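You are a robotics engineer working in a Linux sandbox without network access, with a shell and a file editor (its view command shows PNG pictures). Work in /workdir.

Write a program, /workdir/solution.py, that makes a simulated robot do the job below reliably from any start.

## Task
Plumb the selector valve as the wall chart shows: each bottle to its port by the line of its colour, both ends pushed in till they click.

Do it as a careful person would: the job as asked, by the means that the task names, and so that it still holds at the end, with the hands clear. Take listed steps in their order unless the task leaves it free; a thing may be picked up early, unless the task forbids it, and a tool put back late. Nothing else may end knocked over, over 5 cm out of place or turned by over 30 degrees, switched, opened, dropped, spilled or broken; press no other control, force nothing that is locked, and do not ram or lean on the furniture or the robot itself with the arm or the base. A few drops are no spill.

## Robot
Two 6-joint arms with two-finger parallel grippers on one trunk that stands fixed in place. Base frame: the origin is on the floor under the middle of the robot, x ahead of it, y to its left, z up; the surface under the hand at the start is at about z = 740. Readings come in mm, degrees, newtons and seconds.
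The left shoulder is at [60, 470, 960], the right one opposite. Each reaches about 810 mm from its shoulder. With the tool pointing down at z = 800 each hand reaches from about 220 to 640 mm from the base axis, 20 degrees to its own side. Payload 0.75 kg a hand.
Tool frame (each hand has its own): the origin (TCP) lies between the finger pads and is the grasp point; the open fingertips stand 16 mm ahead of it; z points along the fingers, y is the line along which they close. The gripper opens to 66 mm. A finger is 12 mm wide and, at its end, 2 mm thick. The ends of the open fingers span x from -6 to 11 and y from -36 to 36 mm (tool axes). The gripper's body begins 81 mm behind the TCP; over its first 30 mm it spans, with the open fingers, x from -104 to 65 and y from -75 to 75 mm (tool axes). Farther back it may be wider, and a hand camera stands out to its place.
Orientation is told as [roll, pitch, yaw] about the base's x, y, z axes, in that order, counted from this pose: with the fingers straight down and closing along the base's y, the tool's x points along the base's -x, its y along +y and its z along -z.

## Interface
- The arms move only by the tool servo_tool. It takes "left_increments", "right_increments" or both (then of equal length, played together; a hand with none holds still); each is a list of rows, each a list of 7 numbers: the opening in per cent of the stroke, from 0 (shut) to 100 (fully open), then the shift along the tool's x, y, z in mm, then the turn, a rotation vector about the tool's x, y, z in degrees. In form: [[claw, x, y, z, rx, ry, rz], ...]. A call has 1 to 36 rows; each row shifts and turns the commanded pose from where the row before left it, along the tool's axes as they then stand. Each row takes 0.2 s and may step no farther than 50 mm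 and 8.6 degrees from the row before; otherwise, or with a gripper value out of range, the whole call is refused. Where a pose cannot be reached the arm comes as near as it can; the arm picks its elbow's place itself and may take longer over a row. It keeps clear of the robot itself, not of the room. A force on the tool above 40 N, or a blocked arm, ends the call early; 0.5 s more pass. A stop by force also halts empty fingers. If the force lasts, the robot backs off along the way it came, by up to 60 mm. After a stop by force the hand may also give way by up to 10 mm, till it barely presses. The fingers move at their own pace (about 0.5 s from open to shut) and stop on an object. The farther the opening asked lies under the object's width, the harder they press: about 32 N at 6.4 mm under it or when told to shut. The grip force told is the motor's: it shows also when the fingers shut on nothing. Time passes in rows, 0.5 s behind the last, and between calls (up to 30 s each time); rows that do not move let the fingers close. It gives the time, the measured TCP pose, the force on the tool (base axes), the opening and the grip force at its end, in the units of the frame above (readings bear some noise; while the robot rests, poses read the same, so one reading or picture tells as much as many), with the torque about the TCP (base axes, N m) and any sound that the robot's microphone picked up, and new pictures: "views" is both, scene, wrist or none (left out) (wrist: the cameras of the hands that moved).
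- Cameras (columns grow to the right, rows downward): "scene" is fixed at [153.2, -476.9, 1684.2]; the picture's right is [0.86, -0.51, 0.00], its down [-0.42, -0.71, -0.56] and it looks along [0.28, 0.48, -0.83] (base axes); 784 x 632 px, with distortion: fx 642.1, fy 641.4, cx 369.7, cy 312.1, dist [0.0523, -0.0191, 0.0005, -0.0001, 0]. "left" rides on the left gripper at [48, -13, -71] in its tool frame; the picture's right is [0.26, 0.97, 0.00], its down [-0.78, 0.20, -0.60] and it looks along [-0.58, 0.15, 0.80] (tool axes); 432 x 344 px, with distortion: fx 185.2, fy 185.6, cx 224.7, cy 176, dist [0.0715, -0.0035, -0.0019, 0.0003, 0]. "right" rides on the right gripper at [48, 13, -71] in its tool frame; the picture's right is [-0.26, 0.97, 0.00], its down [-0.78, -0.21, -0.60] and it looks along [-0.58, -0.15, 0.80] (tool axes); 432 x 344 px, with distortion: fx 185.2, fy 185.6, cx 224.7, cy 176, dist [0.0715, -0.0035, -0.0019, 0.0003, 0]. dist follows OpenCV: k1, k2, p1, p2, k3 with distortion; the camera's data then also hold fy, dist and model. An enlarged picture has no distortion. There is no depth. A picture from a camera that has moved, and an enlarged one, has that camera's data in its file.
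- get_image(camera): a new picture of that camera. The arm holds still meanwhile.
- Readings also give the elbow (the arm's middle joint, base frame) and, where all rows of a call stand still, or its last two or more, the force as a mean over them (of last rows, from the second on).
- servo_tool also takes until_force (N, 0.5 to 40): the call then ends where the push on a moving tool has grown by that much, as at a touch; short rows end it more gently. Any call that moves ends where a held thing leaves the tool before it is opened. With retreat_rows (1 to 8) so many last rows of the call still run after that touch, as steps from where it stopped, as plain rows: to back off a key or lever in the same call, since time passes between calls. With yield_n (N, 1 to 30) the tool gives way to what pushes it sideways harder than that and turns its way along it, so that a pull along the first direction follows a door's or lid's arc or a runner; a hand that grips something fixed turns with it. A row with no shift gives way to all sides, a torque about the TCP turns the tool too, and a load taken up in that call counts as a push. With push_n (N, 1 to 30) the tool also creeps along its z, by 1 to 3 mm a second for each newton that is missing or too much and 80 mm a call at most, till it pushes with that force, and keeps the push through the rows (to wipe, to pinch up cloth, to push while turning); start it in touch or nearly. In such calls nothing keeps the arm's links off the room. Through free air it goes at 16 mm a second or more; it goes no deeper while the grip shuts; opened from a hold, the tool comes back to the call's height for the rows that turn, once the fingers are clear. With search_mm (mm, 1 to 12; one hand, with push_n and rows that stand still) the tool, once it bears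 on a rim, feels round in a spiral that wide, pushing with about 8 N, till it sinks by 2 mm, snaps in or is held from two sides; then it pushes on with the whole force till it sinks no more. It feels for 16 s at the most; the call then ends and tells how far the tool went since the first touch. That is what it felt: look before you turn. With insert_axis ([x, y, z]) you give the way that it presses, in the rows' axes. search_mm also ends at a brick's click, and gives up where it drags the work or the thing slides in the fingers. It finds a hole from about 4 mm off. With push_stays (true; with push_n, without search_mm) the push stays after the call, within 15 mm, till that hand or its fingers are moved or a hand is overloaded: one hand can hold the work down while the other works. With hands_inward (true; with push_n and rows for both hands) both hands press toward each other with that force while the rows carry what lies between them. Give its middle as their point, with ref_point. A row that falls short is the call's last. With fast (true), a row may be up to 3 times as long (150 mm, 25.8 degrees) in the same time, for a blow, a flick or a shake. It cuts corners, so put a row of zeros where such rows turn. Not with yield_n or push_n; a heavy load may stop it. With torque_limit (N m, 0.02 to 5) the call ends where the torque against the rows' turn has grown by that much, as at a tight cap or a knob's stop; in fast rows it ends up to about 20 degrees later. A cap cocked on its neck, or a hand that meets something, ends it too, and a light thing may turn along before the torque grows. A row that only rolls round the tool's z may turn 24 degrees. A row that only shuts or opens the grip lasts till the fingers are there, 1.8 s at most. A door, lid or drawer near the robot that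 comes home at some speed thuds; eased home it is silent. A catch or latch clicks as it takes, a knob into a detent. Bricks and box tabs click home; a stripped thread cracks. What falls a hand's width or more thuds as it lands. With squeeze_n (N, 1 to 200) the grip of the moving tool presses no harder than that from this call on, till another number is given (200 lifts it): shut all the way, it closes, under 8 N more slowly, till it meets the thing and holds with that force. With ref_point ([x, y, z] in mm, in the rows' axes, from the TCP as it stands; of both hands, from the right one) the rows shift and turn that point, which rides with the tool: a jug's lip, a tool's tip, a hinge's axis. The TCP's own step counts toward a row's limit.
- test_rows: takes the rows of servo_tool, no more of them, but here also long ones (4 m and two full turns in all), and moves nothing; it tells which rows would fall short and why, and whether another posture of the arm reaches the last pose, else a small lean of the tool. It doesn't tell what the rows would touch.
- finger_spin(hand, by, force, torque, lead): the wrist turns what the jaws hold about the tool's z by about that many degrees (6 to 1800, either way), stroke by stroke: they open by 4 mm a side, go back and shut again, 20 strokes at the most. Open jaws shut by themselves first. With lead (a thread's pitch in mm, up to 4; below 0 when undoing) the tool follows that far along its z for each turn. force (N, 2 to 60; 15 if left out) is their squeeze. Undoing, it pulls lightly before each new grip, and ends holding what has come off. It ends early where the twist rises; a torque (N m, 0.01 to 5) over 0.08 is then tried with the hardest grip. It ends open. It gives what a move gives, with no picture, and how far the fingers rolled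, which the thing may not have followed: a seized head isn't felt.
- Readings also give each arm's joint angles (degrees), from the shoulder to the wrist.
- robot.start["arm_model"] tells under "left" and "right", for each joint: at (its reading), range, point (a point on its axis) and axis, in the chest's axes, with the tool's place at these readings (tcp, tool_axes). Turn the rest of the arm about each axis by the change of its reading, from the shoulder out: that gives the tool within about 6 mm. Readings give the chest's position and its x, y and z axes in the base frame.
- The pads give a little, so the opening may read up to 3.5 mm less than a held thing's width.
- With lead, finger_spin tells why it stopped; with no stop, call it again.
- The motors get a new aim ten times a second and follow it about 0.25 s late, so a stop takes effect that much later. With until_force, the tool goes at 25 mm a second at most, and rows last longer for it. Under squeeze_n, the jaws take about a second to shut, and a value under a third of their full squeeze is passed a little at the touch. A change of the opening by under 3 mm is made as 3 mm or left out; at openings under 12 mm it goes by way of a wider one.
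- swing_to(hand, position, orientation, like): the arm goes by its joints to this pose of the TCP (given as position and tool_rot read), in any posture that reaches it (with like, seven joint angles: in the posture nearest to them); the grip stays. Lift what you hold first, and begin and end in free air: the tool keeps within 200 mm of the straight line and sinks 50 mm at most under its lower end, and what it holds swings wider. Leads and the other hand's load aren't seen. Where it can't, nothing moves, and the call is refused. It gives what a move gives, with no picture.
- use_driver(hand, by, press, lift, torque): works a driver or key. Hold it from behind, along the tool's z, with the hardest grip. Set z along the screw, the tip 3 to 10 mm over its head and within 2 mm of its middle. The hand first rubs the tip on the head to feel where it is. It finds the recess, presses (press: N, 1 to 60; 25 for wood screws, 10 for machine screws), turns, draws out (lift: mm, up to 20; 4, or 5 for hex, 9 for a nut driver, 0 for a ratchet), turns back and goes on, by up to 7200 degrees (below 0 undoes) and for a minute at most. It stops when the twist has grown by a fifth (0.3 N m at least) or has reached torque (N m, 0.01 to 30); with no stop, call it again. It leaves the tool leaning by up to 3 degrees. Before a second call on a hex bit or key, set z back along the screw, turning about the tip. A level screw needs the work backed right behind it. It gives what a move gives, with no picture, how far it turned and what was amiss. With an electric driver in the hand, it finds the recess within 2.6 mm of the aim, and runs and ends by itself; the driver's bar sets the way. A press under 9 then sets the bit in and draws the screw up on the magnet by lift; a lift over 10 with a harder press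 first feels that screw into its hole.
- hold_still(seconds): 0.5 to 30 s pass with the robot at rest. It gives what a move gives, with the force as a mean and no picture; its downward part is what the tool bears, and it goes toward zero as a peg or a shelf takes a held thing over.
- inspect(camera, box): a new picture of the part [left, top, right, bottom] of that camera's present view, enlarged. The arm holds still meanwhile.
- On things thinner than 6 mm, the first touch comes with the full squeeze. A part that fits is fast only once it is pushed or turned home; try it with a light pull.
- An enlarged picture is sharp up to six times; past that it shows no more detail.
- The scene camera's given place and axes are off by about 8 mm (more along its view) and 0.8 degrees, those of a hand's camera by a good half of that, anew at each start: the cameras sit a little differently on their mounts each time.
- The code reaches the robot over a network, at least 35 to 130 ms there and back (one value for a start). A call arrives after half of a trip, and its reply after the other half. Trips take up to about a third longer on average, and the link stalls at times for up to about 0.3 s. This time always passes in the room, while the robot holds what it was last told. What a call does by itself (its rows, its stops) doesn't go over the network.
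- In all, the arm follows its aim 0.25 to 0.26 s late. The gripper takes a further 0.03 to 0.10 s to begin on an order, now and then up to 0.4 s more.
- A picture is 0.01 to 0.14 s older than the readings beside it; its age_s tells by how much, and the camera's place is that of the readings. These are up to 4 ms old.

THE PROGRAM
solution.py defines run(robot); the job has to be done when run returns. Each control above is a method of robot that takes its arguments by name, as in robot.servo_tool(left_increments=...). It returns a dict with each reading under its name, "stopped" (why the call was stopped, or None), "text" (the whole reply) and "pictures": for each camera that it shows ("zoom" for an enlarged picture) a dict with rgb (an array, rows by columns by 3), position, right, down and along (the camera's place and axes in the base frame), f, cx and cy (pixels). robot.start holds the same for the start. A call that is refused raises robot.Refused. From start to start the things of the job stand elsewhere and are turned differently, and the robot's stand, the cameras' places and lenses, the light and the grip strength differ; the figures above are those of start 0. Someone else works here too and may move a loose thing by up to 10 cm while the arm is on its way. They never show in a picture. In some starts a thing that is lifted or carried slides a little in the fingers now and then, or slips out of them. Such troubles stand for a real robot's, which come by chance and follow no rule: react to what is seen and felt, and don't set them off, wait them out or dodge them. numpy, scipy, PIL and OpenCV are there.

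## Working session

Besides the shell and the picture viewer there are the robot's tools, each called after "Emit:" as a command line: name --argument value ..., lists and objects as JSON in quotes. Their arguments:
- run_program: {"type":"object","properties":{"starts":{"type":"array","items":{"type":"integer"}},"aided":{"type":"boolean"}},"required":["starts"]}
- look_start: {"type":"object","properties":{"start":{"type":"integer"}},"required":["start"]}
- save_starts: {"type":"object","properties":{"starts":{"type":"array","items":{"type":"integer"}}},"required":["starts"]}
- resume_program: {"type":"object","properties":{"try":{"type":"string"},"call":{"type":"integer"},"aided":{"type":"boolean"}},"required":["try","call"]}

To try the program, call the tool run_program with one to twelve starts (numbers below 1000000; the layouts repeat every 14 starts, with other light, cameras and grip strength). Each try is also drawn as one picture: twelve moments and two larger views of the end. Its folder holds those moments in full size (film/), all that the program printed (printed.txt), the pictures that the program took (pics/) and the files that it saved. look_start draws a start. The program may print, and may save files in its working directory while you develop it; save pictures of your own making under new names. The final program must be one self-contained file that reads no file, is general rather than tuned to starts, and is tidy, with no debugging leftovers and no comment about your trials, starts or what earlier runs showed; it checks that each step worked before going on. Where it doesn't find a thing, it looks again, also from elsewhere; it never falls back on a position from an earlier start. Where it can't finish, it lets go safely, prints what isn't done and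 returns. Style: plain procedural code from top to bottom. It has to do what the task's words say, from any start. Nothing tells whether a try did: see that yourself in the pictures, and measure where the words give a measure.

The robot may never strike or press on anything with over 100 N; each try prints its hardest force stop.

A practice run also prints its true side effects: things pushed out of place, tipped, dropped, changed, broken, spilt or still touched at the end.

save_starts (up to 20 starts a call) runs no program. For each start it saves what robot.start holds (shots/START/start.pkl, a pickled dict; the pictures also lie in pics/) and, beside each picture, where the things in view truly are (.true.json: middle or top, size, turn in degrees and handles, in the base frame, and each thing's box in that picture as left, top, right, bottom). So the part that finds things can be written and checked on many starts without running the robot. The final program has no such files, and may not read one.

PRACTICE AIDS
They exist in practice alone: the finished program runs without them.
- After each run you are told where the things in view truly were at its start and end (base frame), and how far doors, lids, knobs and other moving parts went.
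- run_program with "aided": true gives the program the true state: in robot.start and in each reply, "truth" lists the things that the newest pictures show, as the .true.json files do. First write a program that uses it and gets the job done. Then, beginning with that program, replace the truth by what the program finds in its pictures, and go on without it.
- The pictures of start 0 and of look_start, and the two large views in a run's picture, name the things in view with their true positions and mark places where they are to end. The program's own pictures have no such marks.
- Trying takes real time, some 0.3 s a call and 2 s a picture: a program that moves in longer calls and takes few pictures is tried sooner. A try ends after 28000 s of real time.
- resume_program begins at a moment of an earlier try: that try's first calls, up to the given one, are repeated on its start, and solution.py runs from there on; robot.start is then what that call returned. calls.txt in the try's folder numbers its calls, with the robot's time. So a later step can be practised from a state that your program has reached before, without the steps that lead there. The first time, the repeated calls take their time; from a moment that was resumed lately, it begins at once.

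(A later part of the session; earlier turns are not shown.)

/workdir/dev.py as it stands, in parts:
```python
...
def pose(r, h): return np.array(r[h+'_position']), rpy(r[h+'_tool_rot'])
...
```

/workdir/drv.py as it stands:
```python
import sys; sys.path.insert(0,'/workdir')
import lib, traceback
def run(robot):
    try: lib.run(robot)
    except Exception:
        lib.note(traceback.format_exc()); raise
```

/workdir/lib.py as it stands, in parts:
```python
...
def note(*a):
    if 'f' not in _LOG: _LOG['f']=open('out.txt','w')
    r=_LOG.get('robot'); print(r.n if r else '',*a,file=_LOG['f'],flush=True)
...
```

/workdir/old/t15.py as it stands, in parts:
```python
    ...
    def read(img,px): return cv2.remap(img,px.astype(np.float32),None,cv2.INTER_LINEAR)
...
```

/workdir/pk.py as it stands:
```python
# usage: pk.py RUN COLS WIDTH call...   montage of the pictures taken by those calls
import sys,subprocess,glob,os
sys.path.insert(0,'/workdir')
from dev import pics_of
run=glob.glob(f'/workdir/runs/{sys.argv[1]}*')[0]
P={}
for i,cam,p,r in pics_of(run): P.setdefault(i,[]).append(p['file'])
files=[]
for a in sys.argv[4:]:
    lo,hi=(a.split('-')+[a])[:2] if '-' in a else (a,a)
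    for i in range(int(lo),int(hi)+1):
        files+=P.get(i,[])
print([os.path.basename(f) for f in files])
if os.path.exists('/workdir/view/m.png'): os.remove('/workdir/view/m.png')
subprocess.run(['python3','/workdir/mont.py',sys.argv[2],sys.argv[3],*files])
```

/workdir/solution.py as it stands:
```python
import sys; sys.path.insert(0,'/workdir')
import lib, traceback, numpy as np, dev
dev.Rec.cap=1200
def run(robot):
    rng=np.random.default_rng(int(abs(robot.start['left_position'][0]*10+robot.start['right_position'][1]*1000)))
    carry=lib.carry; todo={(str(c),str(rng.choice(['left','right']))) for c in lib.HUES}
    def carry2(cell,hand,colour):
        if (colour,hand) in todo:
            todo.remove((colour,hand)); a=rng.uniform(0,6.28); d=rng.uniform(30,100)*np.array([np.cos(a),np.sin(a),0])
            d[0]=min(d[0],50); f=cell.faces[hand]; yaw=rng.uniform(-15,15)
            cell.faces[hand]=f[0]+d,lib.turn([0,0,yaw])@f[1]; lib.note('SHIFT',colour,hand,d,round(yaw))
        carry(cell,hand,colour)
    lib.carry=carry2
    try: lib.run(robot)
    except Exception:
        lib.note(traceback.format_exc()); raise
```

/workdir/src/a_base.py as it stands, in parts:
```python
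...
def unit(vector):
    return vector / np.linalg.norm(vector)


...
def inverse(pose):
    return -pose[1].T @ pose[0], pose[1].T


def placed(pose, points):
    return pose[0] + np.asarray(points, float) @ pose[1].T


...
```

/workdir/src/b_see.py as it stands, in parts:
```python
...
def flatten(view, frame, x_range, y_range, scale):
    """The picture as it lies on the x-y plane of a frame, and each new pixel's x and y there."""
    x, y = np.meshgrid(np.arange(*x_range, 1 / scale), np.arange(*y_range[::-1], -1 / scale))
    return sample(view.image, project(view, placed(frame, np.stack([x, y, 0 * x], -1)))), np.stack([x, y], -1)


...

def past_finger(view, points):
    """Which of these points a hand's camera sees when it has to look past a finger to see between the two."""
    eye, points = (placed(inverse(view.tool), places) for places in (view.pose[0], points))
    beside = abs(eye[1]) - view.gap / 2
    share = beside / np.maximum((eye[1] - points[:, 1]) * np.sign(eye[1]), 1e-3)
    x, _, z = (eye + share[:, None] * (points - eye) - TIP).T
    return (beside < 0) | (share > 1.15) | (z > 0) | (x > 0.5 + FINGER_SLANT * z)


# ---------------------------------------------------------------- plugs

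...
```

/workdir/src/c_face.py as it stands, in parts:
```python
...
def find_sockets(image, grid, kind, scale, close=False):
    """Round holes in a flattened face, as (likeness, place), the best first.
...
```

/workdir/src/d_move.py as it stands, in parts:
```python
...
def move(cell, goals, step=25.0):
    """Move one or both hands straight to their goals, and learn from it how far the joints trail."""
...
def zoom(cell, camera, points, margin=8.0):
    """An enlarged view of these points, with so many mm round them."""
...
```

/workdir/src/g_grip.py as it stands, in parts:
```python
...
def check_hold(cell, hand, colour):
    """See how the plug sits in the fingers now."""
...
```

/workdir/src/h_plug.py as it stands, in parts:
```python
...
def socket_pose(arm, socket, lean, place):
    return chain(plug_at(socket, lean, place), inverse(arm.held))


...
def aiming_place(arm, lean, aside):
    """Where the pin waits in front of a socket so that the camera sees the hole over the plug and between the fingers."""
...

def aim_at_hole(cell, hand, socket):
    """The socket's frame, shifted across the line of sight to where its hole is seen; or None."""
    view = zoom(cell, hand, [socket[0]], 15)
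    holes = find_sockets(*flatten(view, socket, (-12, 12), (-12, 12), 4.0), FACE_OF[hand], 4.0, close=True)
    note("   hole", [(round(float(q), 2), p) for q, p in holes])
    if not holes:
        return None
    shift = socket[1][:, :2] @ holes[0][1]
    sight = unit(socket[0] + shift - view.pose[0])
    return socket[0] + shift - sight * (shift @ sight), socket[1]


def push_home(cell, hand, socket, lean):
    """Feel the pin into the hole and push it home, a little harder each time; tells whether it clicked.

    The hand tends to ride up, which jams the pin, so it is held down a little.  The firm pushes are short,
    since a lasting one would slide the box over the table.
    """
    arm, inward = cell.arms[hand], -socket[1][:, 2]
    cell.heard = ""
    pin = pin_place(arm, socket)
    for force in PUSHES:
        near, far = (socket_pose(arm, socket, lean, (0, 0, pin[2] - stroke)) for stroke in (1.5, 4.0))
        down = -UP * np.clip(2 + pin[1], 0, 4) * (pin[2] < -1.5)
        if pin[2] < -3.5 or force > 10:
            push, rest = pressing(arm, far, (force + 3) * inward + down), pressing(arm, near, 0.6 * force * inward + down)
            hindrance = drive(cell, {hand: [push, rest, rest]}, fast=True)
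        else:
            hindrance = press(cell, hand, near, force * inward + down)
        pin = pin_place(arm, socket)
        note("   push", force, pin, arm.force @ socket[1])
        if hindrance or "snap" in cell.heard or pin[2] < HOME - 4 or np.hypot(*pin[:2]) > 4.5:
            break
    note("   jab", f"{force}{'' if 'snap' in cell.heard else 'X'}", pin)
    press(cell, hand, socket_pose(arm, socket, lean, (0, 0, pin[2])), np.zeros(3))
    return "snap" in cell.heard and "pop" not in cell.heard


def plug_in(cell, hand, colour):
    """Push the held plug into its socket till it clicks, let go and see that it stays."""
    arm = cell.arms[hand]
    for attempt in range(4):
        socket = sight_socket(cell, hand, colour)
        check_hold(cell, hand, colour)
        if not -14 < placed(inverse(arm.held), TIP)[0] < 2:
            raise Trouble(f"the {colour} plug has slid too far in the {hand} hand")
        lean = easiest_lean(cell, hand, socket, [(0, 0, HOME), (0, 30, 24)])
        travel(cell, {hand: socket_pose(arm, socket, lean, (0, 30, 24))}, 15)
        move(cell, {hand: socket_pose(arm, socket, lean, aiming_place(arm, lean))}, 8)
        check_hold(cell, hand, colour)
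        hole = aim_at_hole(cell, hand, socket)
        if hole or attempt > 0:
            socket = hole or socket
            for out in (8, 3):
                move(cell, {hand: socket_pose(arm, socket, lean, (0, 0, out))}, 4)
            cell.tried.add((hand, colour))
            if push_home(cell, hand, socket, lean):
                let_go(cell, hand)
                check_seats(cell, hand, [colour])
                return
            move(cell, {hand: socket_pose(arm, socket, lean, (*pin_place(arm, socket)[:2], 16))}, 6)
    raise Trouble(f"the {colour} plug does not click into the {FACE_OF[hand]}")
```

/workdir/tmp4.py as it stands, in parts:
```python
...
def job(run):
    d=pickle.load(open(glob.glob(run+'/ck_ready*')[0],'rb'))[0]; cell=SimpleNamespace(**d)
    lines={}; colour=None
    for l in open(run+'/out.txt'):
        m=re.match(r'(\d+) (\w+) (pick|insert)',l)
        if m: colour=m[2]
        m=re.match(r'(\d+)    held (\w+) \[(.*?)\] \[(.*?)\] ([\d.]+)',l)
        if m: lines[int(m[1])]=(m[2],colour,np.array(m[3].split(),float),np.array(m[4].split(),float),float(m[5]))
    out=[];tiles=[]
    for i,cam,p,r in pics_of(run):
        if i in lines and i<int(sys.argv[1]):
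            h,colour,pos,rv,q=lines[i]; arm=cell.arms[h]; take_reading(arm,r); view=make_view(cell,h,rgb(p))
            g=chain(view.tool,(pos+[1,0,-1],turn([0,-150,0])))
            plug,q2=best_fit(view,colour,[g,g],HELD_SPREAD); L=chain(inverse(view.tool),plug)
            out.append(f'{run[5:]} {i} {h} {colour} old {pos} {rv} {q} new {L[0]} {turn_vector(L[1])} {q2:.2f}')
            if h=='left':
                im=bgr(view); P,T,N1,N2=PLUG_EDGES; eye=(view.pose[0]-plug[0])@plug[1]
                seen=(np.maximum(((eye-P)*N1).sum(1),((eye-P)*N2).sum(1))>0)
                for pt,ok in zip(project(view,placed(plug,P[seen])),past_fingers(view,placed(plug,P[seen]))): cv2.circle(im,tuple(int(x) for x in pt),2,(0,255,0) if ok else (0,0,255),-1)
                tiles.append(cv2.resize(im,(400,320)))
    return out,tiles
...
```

View /workdir/view/m.png

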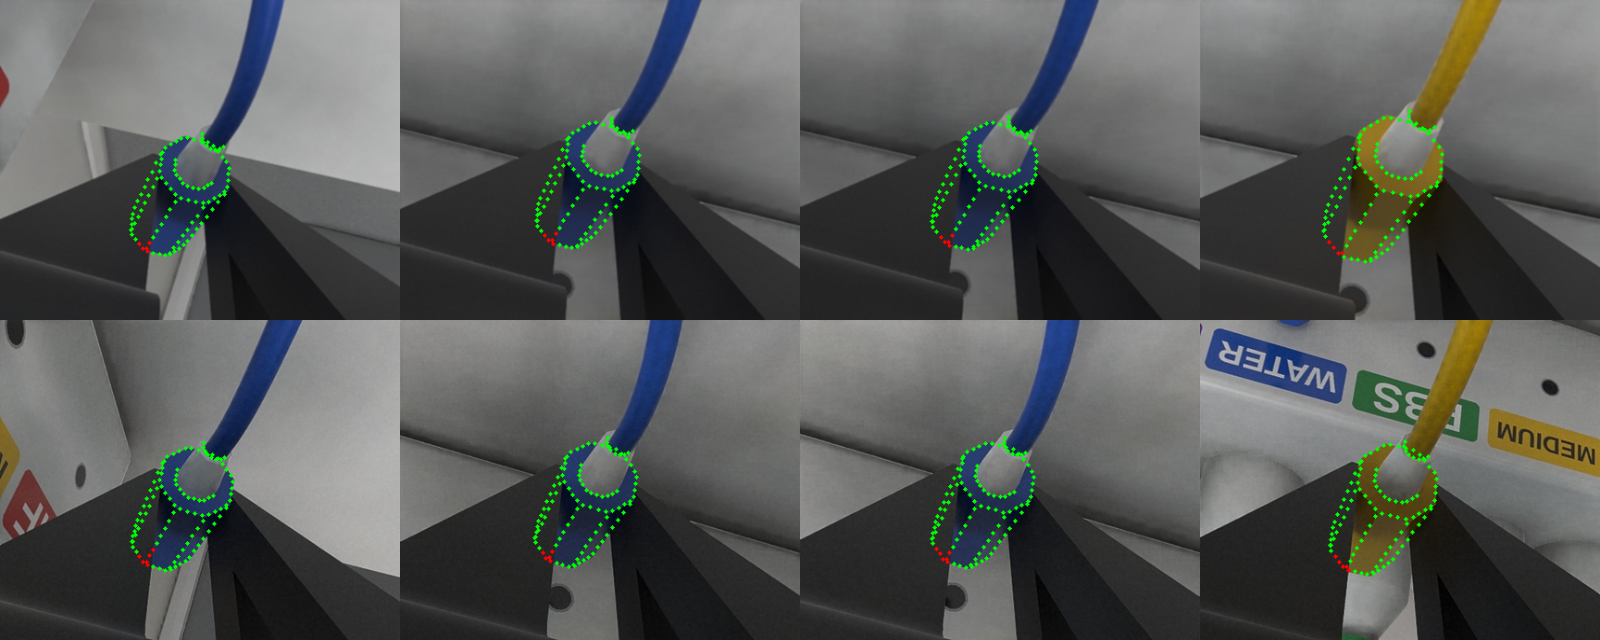

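```bash
cd /workdir && sed -i 's/past_fingers/past_finger/' tmp4.py && python tmp4.py 215 | grep left | sed 's/old.*new//' | awk 'NR%2==0'
```

```text
041_start26 79 left blue  [-1.08  0.04 16.71] [  -0.19 -149.93   -2.27] 1.54
041_start26 84 left blue  [-0.4  -0.06 15.68] [   0.14 -150.47    0.18] 1.55
041_start26 88 left blue  [-0.54  0.01 15.98] [   0.09 -150.4    -0.15] 1.56
041_start26 93 left blue  [-0.95  0.05 16.46] [   0.25 -150.93   -1.15] 1.55
041_start26 97 left blue  [-0.52 -0.04 15.88] [   0.27 -150.38   -0.15] 1.55
041_start26 174 left yellow  [ 0.33  0.14 13.42] [  -0.72 -150.83   -1.13] 1.64
041_start26 181 left yellow  [ 0.23  0.21 13.61] [  -0.77 -150.56   -0.47] 1.64
041_start26 186 left yellow  [ 0.29  0.19 13.52] [  -1.14 -150.68   -0.57] 1.61
041_start26 190 left yellow  [ 0.07  0.25 13.81] [  -0.67 -150.64   -0.91] 1.61
041_start26 211 left yellow  [ 1.44 -0.01 10.92] [  -0.44 -161.53    1.37] 1.70
041_start29 80 left blue  [ 0.03 -0.07 15.88] [   0.75 -149.69    6.94] 1.64
041_start29 85 left blue  [-0.52  0.22 16.8 ] [   0.05 -150.      6.01] 1.53
041_start29 89 left blue  [-0.09 -0.09 15.94] [   0.54 -150.18    5.03] 1.56
041_start29 94 left blue  [-0.71  0.24 17.06] [  -0.16 -150.41    4.9 ] 1.51
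041_start29 98 left blue  [-0.07  0.08 16.29] [   0.21 -149.46    5.74] 1.55
041_start29 173 left yellow  [-0.76  0.09 15.49] [  -0.41 -149.66    0.86] 1.63
041_start29 178 left yellow  [-1.22  0.26 16.1 ] [  -0.93 -150.      0.64] 1.59
041_start29 182 left yellow  [-1.12  0.34 16.13] [  -1.35 -149.49    1.53] 1.59
041_start29 187 left yellow  [-0.89  0.16 15.65] [  -0.92 -149.57    1.25] 1.60
041_start29 191 left yellow  [-0.89  0.23 15.77] [  -1.07 -149.27    1.46] 1.57
041_start29 213 left yellow  [-0.35  0.08 14.06] [  -0.04 -156.83    1.23] 1.65
```

View /workdir/view/m.png

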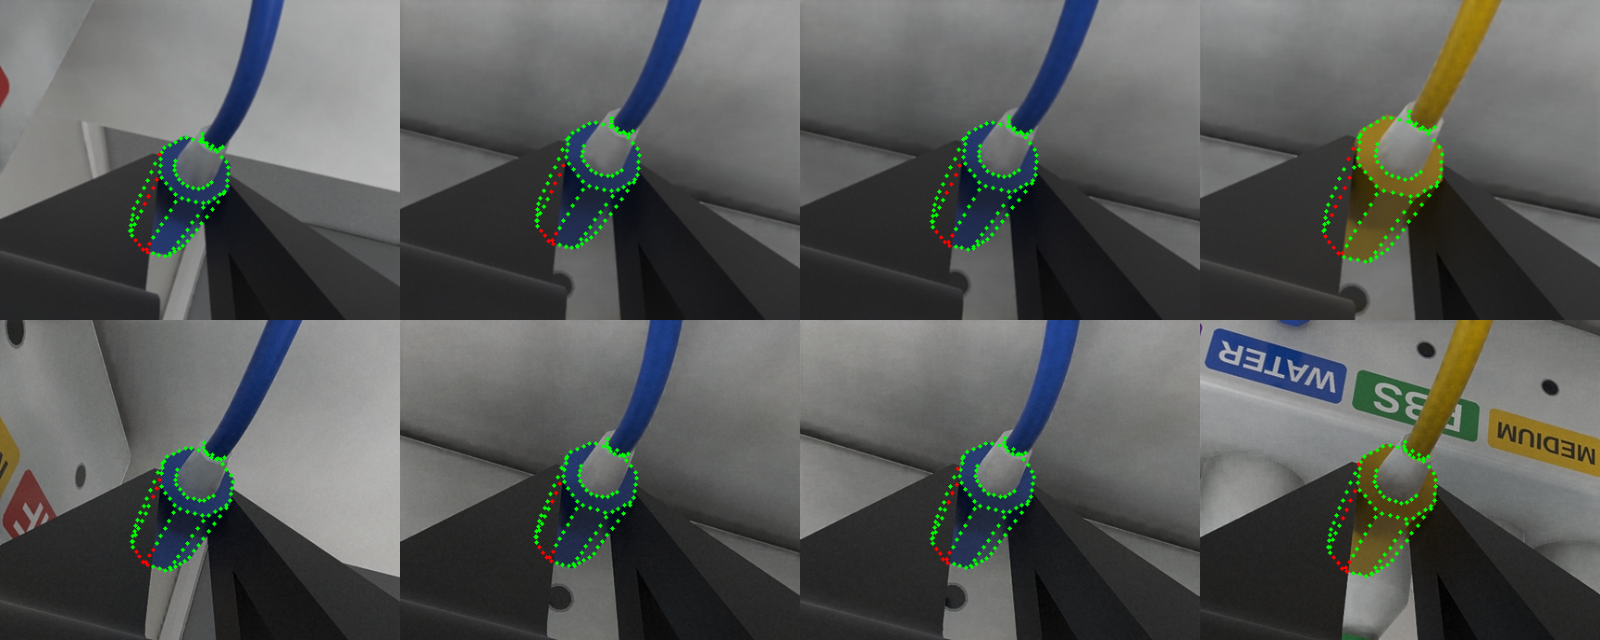

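```bash
cd /workdir && python - <<'E'
p='src/b_see.py'; s=open(p).read()
a=s.index('def past_finger'); b=s.index('# ---------------------------------------------------------------- plugs')
s=s[:a]+'''def past_finger(view, points):
    """Which of these points a hand's camera sees when it has to look past a finger to see between the two."""
    eye, points = (placed(inverse(view.tool), places) - TIP for places in (view.pose[0], points))
    beside = abs(eye[1]) - view.gap / 2
    share = beside / np.maximum((eye[1] - points[:, 1]) * np.sign(eye[1]), 1e-3)
    x, _, z = (eye + share[:, None] * (points - eye)).T
    return (beside < 0) | (share > 1.2) | (z * eye[0] > x * eye[2]) | (x > 0.5 + FINGER_SLANT * z)


'''+s[b:]
open(p,'w').write(s)
p='src/h_plug.py'; s=open(p).read()
a=s.index('def aim_at_hole'); b=s.index('def push_home')
s=s[:a]+'''def aim_at_hole(cell, hand, colour, socket, lean):
    """The socket's frame, shifted across the line of sight to where its hole is seen from close by; or None."""
    arm = cell.arms[hand]
    for aside in (0, -4 * SIDE[hand], 4 * SIDE[hand]):
        move(cell, {hand: socket_pose(arm, socket, lean, aiming_place(arm, lean, aside))}, 8)
        check_hold(cell, hand, colour)
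        view = zoom(cell, hand, [socket[0]], 15)
        holes = find_sockets(*flatten(view, socket, (-12, 12), (-12, 12), 4.0), FACE_OF[hand], 4.0, close=True)
        note("   hole", [(round(float(q), 2), p) for q, p in holes])
        if holes:
            shift = socket[1][:, :2] @ holes[0][1]
            sight = unit(socket[0] + shift - view.pose[0])
            return socket[0] + shift - sight * (shift @ sight), socket[1]
    return None


'''+s[b:]
s=s.replace('''        move(cell, {hand: socket_pose(arm, socket, lean, aiming_place(arm, lean))}, 8)
        check_hold(cell, hand, colour)
        hole = aim_at_hole(cell, hand, socket)
        if hole or attempt > 0:
''','''        hole = aim_at_hole(cell, hand, colour, socket, lean)
        if hole or attempt == 2:
''')
open(p,'w').write(s)
E
python tmp4.py 215 | grep left | sed 's/old.*new//' | awk 'NR%3==0'; cp drv.py solution.py
```

```text
041_start26 83 left blue  [-0.04 -0.08 15.34] [  -0.67 -149.63    0.  ] 1.64
041_start26 88 left blue  [-0.37 -0.14 15.58] [   0.29 -150.49   -0.35] 1.66
041_start26 96 left blue  [-0.68 -0.05 15.98] [   0.28 -150.7    -0.51] 1.67
041_start26 174 left yellow  [ 0.35  0.16 13.41] [  -0.79 -150.71   -0.7 ] 1.73
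041_start26 182 left yellow  [ 0.19  0.23 13.77] [  -0.75 -150.43   -0.77] 1.72
041_start26 190 left yellow  [ 0.07  0.25 13.82] [  -0.66 -150.64   -0.92] 1.68
041_start26 212 left yellow  [ 1.52 -0.13 10.74] [  -0.09 -161.72    0.47] 1.76
041_start29 85 left blue  [-0.24  0.02 16.26] [   0.24 -150.02    6.21] 1.68
041_start29 90 left blue  [-0.13 -0.06 16.1 ] [   0.88 -150.06    5.86] 1.70
041_start29 98 left blue  [-0.14  0.06 16.26] [   0.25 -149.64    5.8 ] 1.66
041_start29 174 left yellow  [-1.15  0.14 15.94] [  -0.13 -150.03    0.65] 1.75
041_start29 182 left yellow  [-1.01  0.25 15.85] [  -1.27 -149.64    1.35] 1.69
041_start29 188 left yellow  [-0.92  0.11 15.57] [  -0.5  -149.99    1.52] 1.70
041_start29 213 left yellow  [-0.23 -0.11 13.68] [   0.4  -157.11    0.53] 1.74
```

View /workdir/view/m.png

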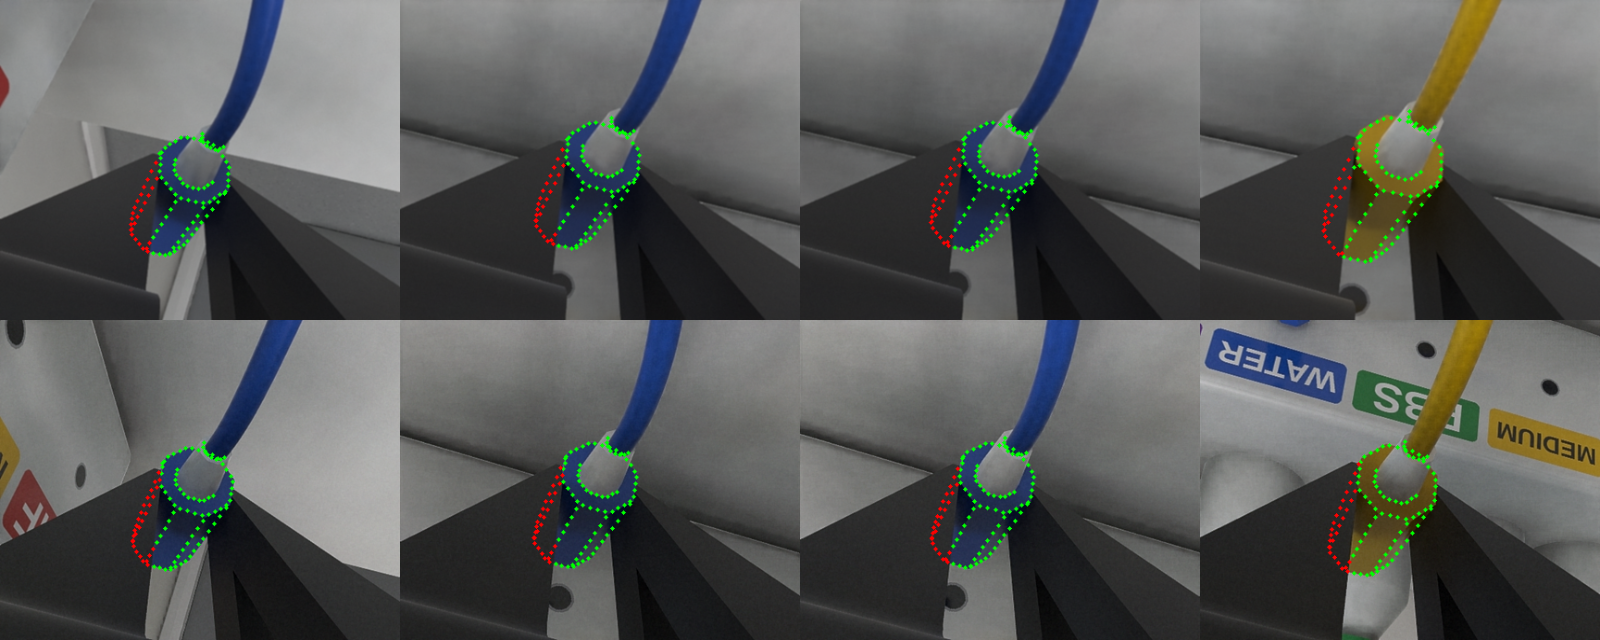

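```bash
cd /workdir && sed -i 's/for aside in (0, -4 \* SIDE\[hand\], 4 \* SIDE\[hand\]):/for aside in (0, 4 * SIDE[hand], -4 * SIDE[hand]):/' src/h_plug.py && grep -n "for aside" src/h_plug.py && cat res.py
```

```text
75:    for aside in (0, 4 * SIDE[hand], -4 * SIDE[hand]):
# usage: res.py RUNPREFIX...   summary of runs
import sys,glob,re
for a in sys.argv[1:]:
  for run in sorted(glob.glob(f'/workdir/runs/{a}*')):
    L=open(run+'/out.txt').read().splitlines()
    jabs=[l.split()[2] for l in L if ' jab ' in l]
    print('==',run.split('/')[-1],'jabs',' '.join(jabs),'| parks',sum(' park ' in l for l in L),'| detours',sum(' detour' in l for l in L))
    for l in L:
        if re.search(r'BEHIND|SHIFT|DROP|TROUBLE|SHORT|MOVED|END|Error|hole \[\]|Traceback',l) or 'HEARD' in l and 'snap' not in l: print('   ',l[:230])
```

Emit:
run_program --starts '[26,29,2,456791]'

```text
start 26: the program ran to its end; ended at 622 s after 479 calls; force stops 0; side effects: none; picture: runs/042_start26/film.png
truly, at the start (base frame, mm): green line middle [270.0, 69.0, 743.0]; green connector middle [249.0, 308.0, 747.0], turned 1.0 degrees; green connector middle [291.0, -171.0, 747.0], turned -3.0 degrees; red line middle [326.0, 55.0, 743.0]; red connector middle [313.0, 295.0, 747.0], turned -9.0 degrees; red connector middle [339.0, -186.0, 747.0], turned -2.0 degrees; purple line middle [367.0, 107.0, 743.0]; purple connector middle [354.0, 347.0, 747.0], turned -4.0 degrees; purple connector middle [379.0, -134.0, 747.0], turned -2.0 degrees; yellow line middle [407.0, 73.0, 743.0]; yellow connector middle [405.0, 314.0, 747.0], turned -6.0 degrees; yellow connector middle [409.0, -167.0, 747.0], turned -6.0 degrees; blue line middle [454.0, 138.0, 743.0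]; blue connector middle [475.0, 378.0, 747.0], turned -11.0 degrees; blue connector middle [432.0, -102.0, 747.0], turned -12.0 degrees; bottle station middle [587.0, 235.0, 826.0], turned -77.0 degrees
truly, at the end (base frame, mm): green line middle [425.0, 52.0, 762.0]; green connector middle [525.0, 221.0, 780.0], turned 94.0 degrees; green connector middle [514.0, -116.0, 779.0], turned 178.0 degrees; red line middle [421.0, 140.0, 762.0]; red connector middle [503.0, 319.0, 780.0], turned -64.0 degrees; red connector middle [516.0, -30.0, 780.0], turned -98.0 degrees; purple line middle [413.0, 31.0, 756.0]; purple connector middle [546.0, 124.0, 780.0], turned 28.0 degrees; purple connector middle [515.0, -73.0, 780.0], turned -142.0 degrees; yellow line middle [404.0, 134.0, 756.0]; yellow connector middle [514.0, 270.0, 780.0], turned -42.0 degrees; yellow connector middle [516.0, 12.0, 780.0], turned -91.0 degrees; blue line middle [429.0, 4.0, 756.0]; blue connector middle [534.0, 172.0, 779.0], turned -30.0 degrees; blue connector middle [512.0, -159.0, 780.0], turned -125.0 degrees; bottle station middle [587.0, 235.0, 826.0], turned -77.0 degrees
all five lines are plugged in at both ends

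start 29: the program ran to its end; ended at 630 s after 496 calls; force stops 0; side effects: none; picture: runs/042_start29/film.png
truly, at the start (base frame, mm): green line middle [223.0, -7.0, 743.0]; green connector middle [222.0, 234.0, 747.0], turned -4.0 degrees; green connector middle [225.0, -248.0, 747.0], turned -8.0 degrees; red line middle [269.0, 36.0, 743.0]; red connector middle [273.0, 276.0, 747.0], turned -13.0 degrees; red connector middle [266.0, -205.0, 747.0], turned -6.0 degrees; purple line middle [305.0, 41.0, 743.0]; purple connector middle [306.0, 282.0, 747.0], turned -7.0 degrees; purple connector middle [305.0, -200.0, 747.0], turned -5.0 degrees; yellow line middle [354.0, -39.0, 743.0]; yellow connector middle [348.0, 202.0, 747.0], turned -5.0 degrees; yellow connector middle [361.0, -280.0, 747.0], turned -5.0 degrees; blue line middle [431.0, -11.0, 743.0]; blue connector middle [446.0, 229.0, 747.0], turned -9.0 degrees; blue connector middle [416.0, -252.0, 747.0], turned -11.0 degrees; selector valve middle [549.0, -137.0, 797.0], turned -75.0 degrees
truly, at the end (base frame, mm): green line middle [399.0, -37.0, 766.0]; green connector middle [481.0, 138.0, 780.0], turned 87.0 degrees; green connector middle [498.0, -195.0, 780.0], turned -129.0 degrees; red line middle [386.0, 52.0, 764.0]; red connector middle [465.0, 236.0, 780.0], turned 4.0 degrees; red connector middle [476.0, -112.0, 780.0], turned -79.0 degrees; purple line middle [376.0, -65.0, 756.0]; purple connector middle [497.0, 40.0, 780.0], turned -77.0 degrees; purple connector middle [487.0, -154.0, 780.0], turned -81.0 degrees; yellow line middle [363.0, 45.0, 755.0]; yellow connector middle [473.0, 188.0, 780.0], turned -44.0 degrees; yellow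 connector middle [464.0, -71.0, 780.0], turned -172.0 degrees; blue line middle [408.0, -87.0, 756.0]; blue connector middle [489.0, 89.0, 780.0], turned 4.0 degrees; blue connector middle [509.0, -236.0, 779.0], turned 134.0 degrees; bottle station middle [545.0, 148.0, 826.0], turned -81.0 degrees
all five lines are plugged in at both ends

start 2: the program ran to its end; ended at 653 s after 497 calls; force stops 0; side effects: none; picture: runs/042_start2/film.png
truly, at the start (base frame, mm): green line middle [216.0, 63.0, 743.0]; green connector middle [230.0, 304.0, 747.0], turned -8.0 degrees; green connector middle [202.0, -177.0, 747.0], turned -11.0 degrees; red line middle [276.0, 81.0, 743.0]; red connector middle [267.0, 322.0, 747.0], turned -10.0 degrees; red connector middle [285.0, -160.0, 747.0], turned -3.0 degrees; purple line middle [385.0, 40.0, 743.0]; purple connector middle [325.0, 260.0, 747.0], turned -15.0 degrees; purple connector middle [438.0, -186.0, 747.0], turned -12.0 degrees; yellow line middle [412.0, 102.0, 743.0]; yellow connector middle [364.0, 338.0, 747.0], turned 0.0 degrees; yellow connector middle [461.0, -133.0, 747.0], turned 5.0 degrees; blue line middle [382.0, 53.0, 744.0]; blue connector middle [437.0, 270.0, 747.0], turned -170.0 degrees; blue connector middle [345.0, -165.0, 747.0], turned -20.0 degrees; bottle station middle [588.0, 217.0, 826.0], turned -91.0 degrees
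truly, at the end (base frame, mm): green line middle [429.0, 57.0, 763.0]; green connector middle [524.0, 218.0, 780.0], turned -98.0 degrees; green connector middle [520.0, -112.0, 780.0], turned 58.0 degrees; red line middle [435.0, 149.0, 763.0]; red connector middle [527.0, 318.0, 780.0], turned 82.0 degrees; red connector middle [516.0, -26.0, 779.0], turned -100.0 degrees; purple line middle [402.0, 28.0, 755.0]; purple connector middle [522.0, 118.0, 780.0], turned 45.0 degrees; purple connector middle [517.0, -70.0, 779.0], turned 176.0 degrees; yellow line middle [427.0, 119.0, 756.0]; yellow connector middle [525.0, 268.0, 780.0], turned 84.0 degrees; yellow connector middle [515.0, 16.0, 780.0], turned -87.0 degrees; blue line middle [431.0, 19.0, 758.0]; blue connector middle [523.0, 168.0, 780.0], turned 0.0 degrees; blue connector middle [520.0, -155.0, 780.0], turned -161.0 degrees; rotor plate middle [385.0, -515.0, 744.0], turned -90.0 degrees
all five lines are plugged in at both ends

start 456791: the program ran to its end; ended at 614 s after 489 calls; force stops 0; side effects: none; picture: runs/042_start456791/film.png
truly, at the start (base frame, mm): green line middle [236.0, 53.0, 743.0]; green connector middle [223.0, 293.0, 747.0], turned -1.0 degrees; green connector middle [248.0, -188.0, 747.0], turned -5.0 degrees; red line middle [284.0, 49.0, 743.0]; red connector middle [285.0, 290.0, 747.0], turned -13.0 degrees; red connector middle [282.0, -192.0, 747.0], turned -6.0 degrees; purple line middle [326.0, 17.0, 743.0]; purple connector middle [329.0, 257.0, 747.0], turned -8.0 degrees; purple connector middle [324.0, -224.0, 747.0], turned -5.0 degrees; yellow line middle [359.0, 40.0, 743.0]; yellow connector middle [359.0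, 281.0, 747.0], turned -9.0 degrees; yellow connector middle [359.0, -201.0, 747.0], turned -8.0 degrees; blue line middle [398.0, 42.0, 743.0]; blue connector middle [398.0, 283.0, 747.0], turned -5.0 degrees; blue connector middle [398.0, -199.0, 747.0], turned -7.0 degrees; bottle station middle [492.0, 179.0, 826.0], turned -93.0 degrees
truly, at the end (base frame, mm): green line middle [345.0, 33.0, 763.0]; green connector middle [427.0, 182.0, 780.0], turned -19.0 degrees; green connector middle [459.0, -134.0, 780.0], turned 179.0 degrees; red line middle [365.0, 119.0, 768.0]; red connector middle [433.0, 282.0, 780.0], turned 90.0 degrees; red connector middle [483.0, -52.0, 780.0], turned -107.0 degrees; purple line middle [330.0, -2.0, 757.0]; purple connector middle [423.0, 83.0, 780.0], turned 0.0 degrees; purple connector middle [471.0, -94.0, 780.0], turned -132.0 degrees; yellow line middle [352.0, 109.0, 759.0]; yellow connector middle [430.0, 232.0, 780.0], turned 83.0 degrees; yellow connector middle [495.0, -11.0, 780.0], turned -108.0 degrees; blue line middle [336.0, -15.0, 756.0]; blue connector middle [425.0, 132.0, 780.0], turned -76.0 degrees; blue connector middle [447.0, -176.0, 779.0], turned -137.0 degrees; bottle station middle [492.0, 179.0, 826.0], turned -93.0 degrees
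all five lines are plugged in at both ends
```

```bash
cd /workdir && python res.py 042; python pk.py 042_start26 5 320 $(grep " hole" runs/042_start26/out.txt | cut -d' ' -f1)
```

```text
== 042_start2 jabs 9.5 12.5 9.5 9.5 11 8 8 9.5 9.5 11 | parks 2 | detours 0
    497 END []
== 042_start26 jabs 9.5 11 9.5 16 11 11 9.5 9.5 12.5 12.5 | parks 0 | detours 0
    222    FACE MOVED [518.83 -61.34 791.92]
    479 END []
== 042_start29 jabs 14 8 11 9.5 16 9.5 9.5 8 12.5 8 | parks 2 | detours 0
    496 END []
== 042_start456791 jabs 11 12.5 8 12.5 11 16 9.5 12.5 8 12.5 | parks 1 | detours 0
    489 END []
['107_zoom.png', '136_zoom.png', '207_zoom.png', '235_zoom.png', '297_zoom.png', '325_zoom.png', '380_zoom.png', '406_zoom.png', '458_zoom.png', '486_zoom.png']
```

View /workdir/view/m.png

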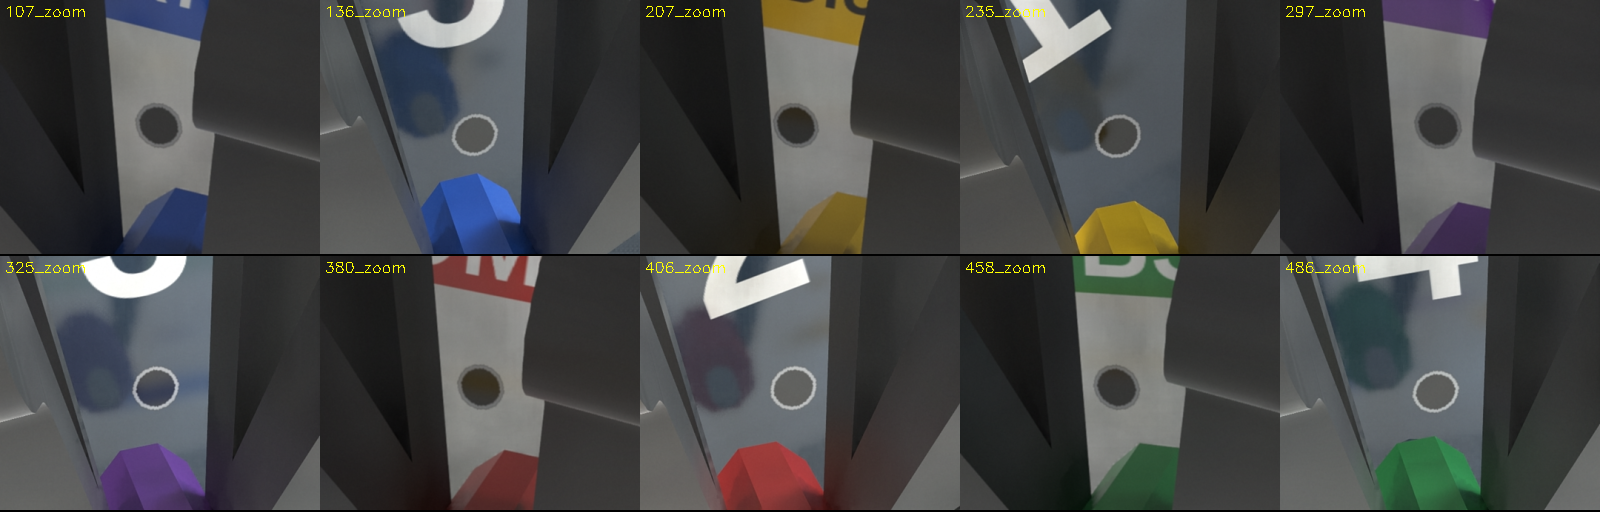

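```bash
cd /workdir && python res.py 038 039 | grep == | cut -c1-110; grep -E "push|hole|jab" runs/042_start29/out.txt | sed -n 1,14p;  grep -E "push|hole|jab" runs/042_start26/out.txt | sed -n 32,46p
```

```text
== 038_start14 jabs 12.5 9.5 11 9.5 14 8 11 8 14 8 | parks 1 | detours 0
== 038_start18 jabs 11 11 8 14 11 11 8 12.5 8 11 | parks 2 | detours 0
== 038_start19 jabs 8 9.5 8 11 11 9.5 11 9.5 12.5 11 | parks 0 | detours 0
== 038_start20 jabs 12.5 8 9.5 9.5 11 8 9.5 9.5 12.5 9.5 | parks 2 | detours 0
== 038_start24 jabs 11 9.5 11 12.5 12.5 11 11 11 12.5 9.5 | parks 2 | detours 0
== 038_start30 jabs 8 14 8 9.5 8 8 8 9.5 8 9.5 11 11 9.5 | parks 2 | detours 0
== 039_start100001 jabs 11 11 8 12.5 11 11 8 11 9.5 11 | parks 1 | detours 0
== 039_start234567 jabs 14 9.5 11 9.5 14 6.5 11 11 14 6.5 | parks 0 | detours 0
== 039_start345680 jabs 9.5 11 8 8 9.5 9.5 8 8 9.5 8 | parks 2 | detours 0
== 039_start456791 jabs 11 16 8 11 9.5 11 8 11 11 11 | parks 1 | detours 0
== 039_start567893 jabs 14 8 9.5 8 11 8 9.5 8 12.5 9.5 | parks 2 | detours 0
== 039_start678905 jabs 9.5 11 8 12.5 9.5 11 9.5 21 8 11 | parks 2 | detours 0
== 039_start789012 jabs 14 8 11 9.5 16 8 11 8 12.5 8 | parks 1 | detours 0
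== 039_start890126 jabs 8 9.5 9.5 8 16 8 8 8 14 8 | parks 1 | detours 0
83    hole [(0.96, array([-0.12, -0.96]))]
86    push 0 [-1.47 -0.1   2.37] [-4.91  0.9   2.61]
87    push 2 [0.16 0.85 1.19] [-6.96  1.7   5.1 ]
88    push 3.5 [0.16 0.52 0.81] [-1.94  3.8   4.84]
89    push 5 [ 0.28  0.91 -0.51] [-2.38  0.4   6.19]
90    push 6.5 [ 0.25  0.82 -1.22] [2.31 0.6  6.08]
91    push 8 [ 0.51  0.64 -2.53] [-2.53  0.5  10.63]
92    push 9.5 [ 0.71 -0.93 -3.57] [-4.68  4.6  13.71]
93    push 11 [ 0.56 -1.31 -4.01] [5.41 3.9  6.3 ]
94    push 12.5 [ 0.72 -1.37 -4.65] [-2.88  2.6  11.48]
95    push 14 [ 0.26 -0.68 -8.75] [10.54 -4.3   3.02]
95    jab 14 [ 0.26 -0.68 -8.75]
111    hole [(0.93, array([-0.21, -1.4 ]))]
114    push 0 [ 0.17 -0.17  3.52] [1.84 1.2  3.92]
208    push 3.5 [0.59 0.64 0.39] [5.2  1.9  8.85]
209    push 5 [ 0.74  0.58 -1.88] [ 7.58  4.1  13.47]
210    push 6.5 [ 0.08 -0.46 -2.6 ] [ 7.33  6.2  16.76]
211    push 8 [ 0.18 -0.69 -2.7 ] [ 4.76  4.4  16.14]
212    push 9.5 [-0.02 -0.7  -3.65] [ 2.8   4.5  15.25]
213    push 11 [-0.25 -0.79 -3.82] [ 4.98  6.7  15.75]
214    push 12.5 [-0.75 -1.17 -5.21] [ 2.94  4.1  12.05]
215    push 14 [-0.78  0.49 -8.9 ] [-2.89 -6.9   8.28]
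216    push 16 [ -0.96   1.12 -14.1 ] [-4.23  4.3   7.11]
216    jab 16 [ -0.96   1.12 -14.1 ]
261    hole [(0.98, array([-0.48, -0.47]))]
264    push 0 [0.36 1.56 2.62] [ 2.13 -1.5  -1.66]
265    push 2 [-1.79 -0.38  0.02] [3.21 2.7  0.33]
266    push 3.5 [-0.02  0.56 -0.8 ] [-5.27  1.3   7.71]
267    push 5 [-0.07  0.42 -2.03] [-6.05  2.7   8.87]
```

Emit:
save_starts --starts '[200,201,202,203,204,205,206,207,208,209,210,211,212,213,214,215,216,217,218,219]'

```text
shots/200: start.pkl, pics/000_scene.true.json, pics/000_right.true.json, pics/000_left.true.json
shots/201: start.pkl, pics/000_scene.true.json, pics/000_right.true.json, pics/000_left.true.json
shots/202: start.pkl, pics/000_scene.true.json, pics/000_right.true.json, pics/000_left.true.json
shots/203: start.pkl, pics/000_scene.true.json, pics/000_right.true.json, pics/000_left.true.json
shots/204: start.pkl, pics/000_scene.true.json, pics/000_right.true.json, pics/000_left.true.json
shots/205: start.pkl, pics/000_scene.true.json, pics/000_right.true.json, pics/000_left.true.json
shots/206: start.pkl, pics/000_scene.true.json, pics/000_right.true.json, pics/000_left.true.json
shots/207: start.pkl, pics/000_scene.true.json, pics/000_right.true.json, pics/000_left.true.json
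shots/208: start.pkl, pics/000_scene.true.json, pics/000_right.true.json, pics/000_left.true.json
shots/209: start.pkl, pics/000_scene.true.json, pics/000_right.true.json, pics/000_left.true.json
shots/210: start.pkl, pics/000_scene.true.json, pics/000_right.true.json, pics/000_left.true.json
shots/211: start.pkl, pics/000_scene.true.json, pics/000_right.true.json, pics/000_left.true.json
shots/212: start.pkl, pics/000_scene.true.json, pics/000_right.true.json, pics/000_left.true.json
shots/213: start.pkl, pics/000_scene.true.json, pics/000_right.true.json, pics/000_left.true.json
shots/214: start.pkl, pics/000_scene.true.json, pics/000_right.true.json, pics/000_left.true.json
shots/215: start.pkl, pics/000_scene.true.json, pics/000_right.true.json, pics/000_left.true.json
shots/216: start.pkl, pics/000_scene.true.json, pics/000_right.true.json, pics/000_left.true.json
shots/217: start.pkl, pics/000_scene.true.json, pics/000_right.true.json, pics/000_left.true.json
shots/218: start.pkl, pics/000_scene.true.json, pics/000_right.true.json, pics/000_left.true.json
shots/219: start.pkl, pics/000_scene.true.json, pics/000_right.true.json, pics/000_left.true.json
```

Emit:
save_starts --starts '[220,221,222,223,224,225,226,227,228,229,230,231,232,233,234,235,236,237,238,239]'

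```text
shots/220: start.pkl, pics/000_scene.true.json, pics/000_right.true.json, pics/000_left.true.json
shots/221: start.pkl, pics/000_scene.true.json, pics/000_right.true.json, pics/000_left.true.json
shots/222: start.pkl, pics/000_scene.true.json, pics/000_right.true.json, pics/000_left.true.json
shots/223: start.pkl, pics/000_scene.true.json, pics/000_right.true.json, pics/000_left.true.json
shots/224: start.pkl, pics/000_scene.true.json, pics/000_right.true.json, pics/000_left.true.json
shots/225: start.pkl, pics/000_scene.true.json, pics/000_right.true.json, pics/000_left.true.json
shots/226: start.pkl, pics/000_scene.true.json, pics/000_right.true.json, pics/000_left.true.json
shots/227: start.pkl, pics/000_scene.true.json, pics/000_right.true.json, pics/000_left.true.json
shots/228: start.pkl, pics/000_scene.true.json, pics/000_right.true.json, pics/000_left.true.json
shots/229: start.pkl, pics/000_scene.true.json, pics/000_right.true.json, pics/000_left.true.json
shots/230: start.pkl, pics/000_scene.true.json, pics/000_right.true.json, pics/000_left.true.json
shots/231: start.pkl, pics/000_scene.true.json, pics/000_right.true.json, pics/000_left.true.json
shots/232: start.pkl, pics/000_scene.true.json, pics/000_right.true.json, pics/000_left.true.json
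shots/233: start.pkl, pics/000_scene.true.json, pics/000_right.true.json, pics/000_left.true.json
shots/234: start.pkl, pics/000_scene.true.json, pics/000_right.true.json, pics/000_left.true.json
shots/235: start.pkl, pics/000_scene.true.json, pics/000_right.true.json, pics/000_left.true.json
shots/236: start.pkl, pics/000_scene.true.json, pics/000_right.true.json, pics/000_left.true.json
shots/237: start.pkl, pics/000_scene.true.json, pics/000_right.true.json, pics/000_left.true.json
shots/238: start.pkl, pics/000_scene.true.json, pics/000_right.true.json, pics/000_left.true.json
shots/239: start.pkl, pics/000_scene.true.json, pics/000_right.true.json, pics/000_left.true.json
```

Emit:
save_starts --starts '[240,241,242,243,244,245,246,247,248,249,250,251,252,253,254,255,256,257,258,259]'

```text
shots/240: start.pkl, pics/000_scene.true.json, pics/000_right.true.json, pics/000_left.true.json
shots/241: start.pkl, pics/000_scene.true.json, pics/000_right.true.json, pics/000_left.true.json
shots/242: start.pkl, pics/000_scene.true.json, pics/000_right.true.json, pics/000_left.true.json
shots/243: start.pkl, pics/000_scene.true.json, pics/000_right.true.json, pics/000_left.true.json
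shots/244: start.pkl, pics/000_scene.true.json, pics/000_right.true.json, pics/000_left.true.json
shots/245: start.pkl, pics/000_scene.true.json, pics/000_right.true.json, pics/000_left.true.json
shots/246: start.pkl, pics/000_scene.true.json, pics/000_right.true.json, pics/000_left.true.json
shots/247: start.pkl, pics/000_scene.true.json, pics/000_right.true.json, pics/000_left.true.json
shots/248: start.pkl, pics/000_scene.true.json, pics/000_right.true.json, pics/000_left.true.json
shots/249: start.pkl, pics/000_scene.true.json, pics/000_right.true.json, pics/000_left.true.json
shots/250: start.pkl, pics/000_scene.true.json, pics/000_right.true.json, pics/000_left.true.json
shots/251: start.pkl, pics/000_scene.true.json, pics/000_right.true.json, pics/000_left.true.json
shots/252: start.pkl, pics/000_scene.true.json, pics/000_right.true.json, pics/000_left.true.json
shots/253: start.pkl, pics/000_scene.true.json, pics/000_right.true.json, pics/000_left.true.json
shots/254: start.pkl, pics/000_scene.true.json, pics/000_right.true.json, pics/000_left.true.json
shots/255: start.pkl, pics/000_scene.true.json, pics/000_right.true.json, pics/000_left.true.json
shots/256: start.pkl, pics/000_scene.true.json, pics/000_right.true.json, pics/000_left.true.json
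shots/257: start.pkl, pics/000_scene.true.json, pics/000_right.true.json, pics/000_left.true.json
shots/258: start.pkl, pics/000_scene.true.json, pics/000_right.true.json, pics/000_left.true.json
shots/259: start.pkl, pics/000_scene.true.json, pics/000_right.true.json, pics/000_left.true.json
```

Emit:
save_starts --starts '[260,261,262,263,264,265,266,267,268,269,270,271,272,273,274,275,276,277,278,279]'

```text
shots/260: start.pkl, pics/000_scene.true.json, pics/000_right.true.json, pics/000_left.true.json
shots/261: start.pkl, pics/000_scene.true.json, pics/000_right.true.json, pics/000_left.true.json
shots/262: start.pkl, pics/000_scene.true.json, pics/000_right.true.json, pics/000_left.true.json
shots/263: start.pkl, pics/000_scene.true.json, pics/000_right.true.json, pics/000_left.true.json
shots/264: start.pkl, pics/000_scene.true.json, pics/000_right.true.json, pics/000_left.true.json
shots/265: start.pkl, pics/000_scene.true.json, pics/000_right.true.json, pics/000_left.true.json
shots/266: start.pkl, pics/000_scene.true.json, pics/000_right.true.json, pics/000_left.true.json
shots/267: start.pkl, pics/000_scene.true.json, pics/000_right.true.json, pics/000_left.true.json
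shots/268: start.pkl, pics/000_scene.true.json, pics/000_right.true.json, pics/000_left.true.json
shots/269: start.pkl, pics/000_scene.true.json, pics/000_right.true.json, pics/000_left.true.json
shots/270: start.pkl, pics/000_scene.true.json, pics/000_right.true.json, pics/000_left.true.json
shots/271: start.pkl, pics/000_scene.true.json, pics/000_right.true.json, pics/000_left.true.json
shots/272: start.pkl, pics/000_scene.true.json, pics/000_right.true.json, pics/000_left.true.json
shots/273: start.pkl, pics/000_scene.true.json, pics/000_right.true.json, pics/000_left.true.json
shots/274: start.pkl, pics/000_scene.true.json, pics/000_right.true.json, pics/000_left.true.json
shots/275: start.pkl, pics/000_scene.true.json, pics/000_right.true.json, pics/000_left.true.json
shots/276: start.pkl, pics/000_scene.true.json, pics/000_right.true.json, pics/000_left.true.json
shots/277: start.pkl, pics/000_scene.true.json, pics/000_right.true.json, pics/000_left.true.json
shots/278: start.pkl, pics/000_scene.true.json, pics/000_right.true.json, pics/000_left.true.json
shots/279: start.pkl, pics/000_scene.true.json, pics/000_right.true.json, pics/000_left.true.json
```

Emit:
save_starts --starts '[280,281,282,283,284,285,286,287,288,289,290,291,292,293,294,295,296,297,298,299]'

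```text
shots/280: start.pkl, pics/000_scene.true.json, pics/000_right.true.json, pics/000_left.true.json
shots/281: start.pkl, pics/000_scene.true.json, pics/000_right.true.json, pics/000_left.true.json
shots/282: start.pkl, pics/000_scene.true.json, pics/000_right.true.json, pics/000_left.true.json
shots/283: start.pkl, pics/000_scene.true.json, pics/000_right.true.json, pics/000_left.true.json
shots/284: start.pkl, pics/000_scene.true.json, pics/000_right.true.json, pics/000_left.true.json
shots/285: start.pkl, pics/000_scene.true.json, pics/000_right.true.json, pics/000_left.true.json
shots/286: start.pkl, pics/000_scene.true.json, pics/000_right.true.json, pics/000_left.true.json
shots/287: start.pkl, pics/000_scene.true.json, pics/000_right.true.json, pics/000_left.true.json
shots/288: start.pkl, pics/000_scene.true.json, pics/000_right.true.json, pics/000_left.true.json
shots/289: start.pkl, pics/000_scene.true.json, pics/000_right.true.json, pics/000_left.true.json
shots/290: start.pkl, pics/000_scene.true.json, pics/000_right.true.json, pics/000_left.true.json
shots/291: start.pkl, pics/000_scene.true.json, pics/000_right.true.json, pics/000_left.true.json
shots/292: start.pkl, pics/000_scene.true.json, pics/000_right.true.json, pics/000_left.true.json
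shots/293: start.pkl, pics/000_scene.true.json, pics/000_right.true.json, pics/000_left.true.json
shots/294: start.pkl, pics/000_scene.true.json, pics/000_right.true.json, pics/000_left.true.json
shots/295: start.pkl, pics/000_scene.true.json, pics/000_right.true.json, pics/000_left.true.json
shots/296: start.pkl, pics/000_scene.true.json, pics/000_right.true.json, pics/000_left.true.json
shots/297: start.pkl, pics/000_scene.true.json, pics/000_right.true.json, pics/000_left.true.json
shots/298: start.pkl, pics/000_scene.true.json, pics/000_right.true.json, pics/000_left.true.json
shots/299: start.pkl, pics/000_scene.true.json, pics/000_right.true.json, pics/000_left.true.json
```

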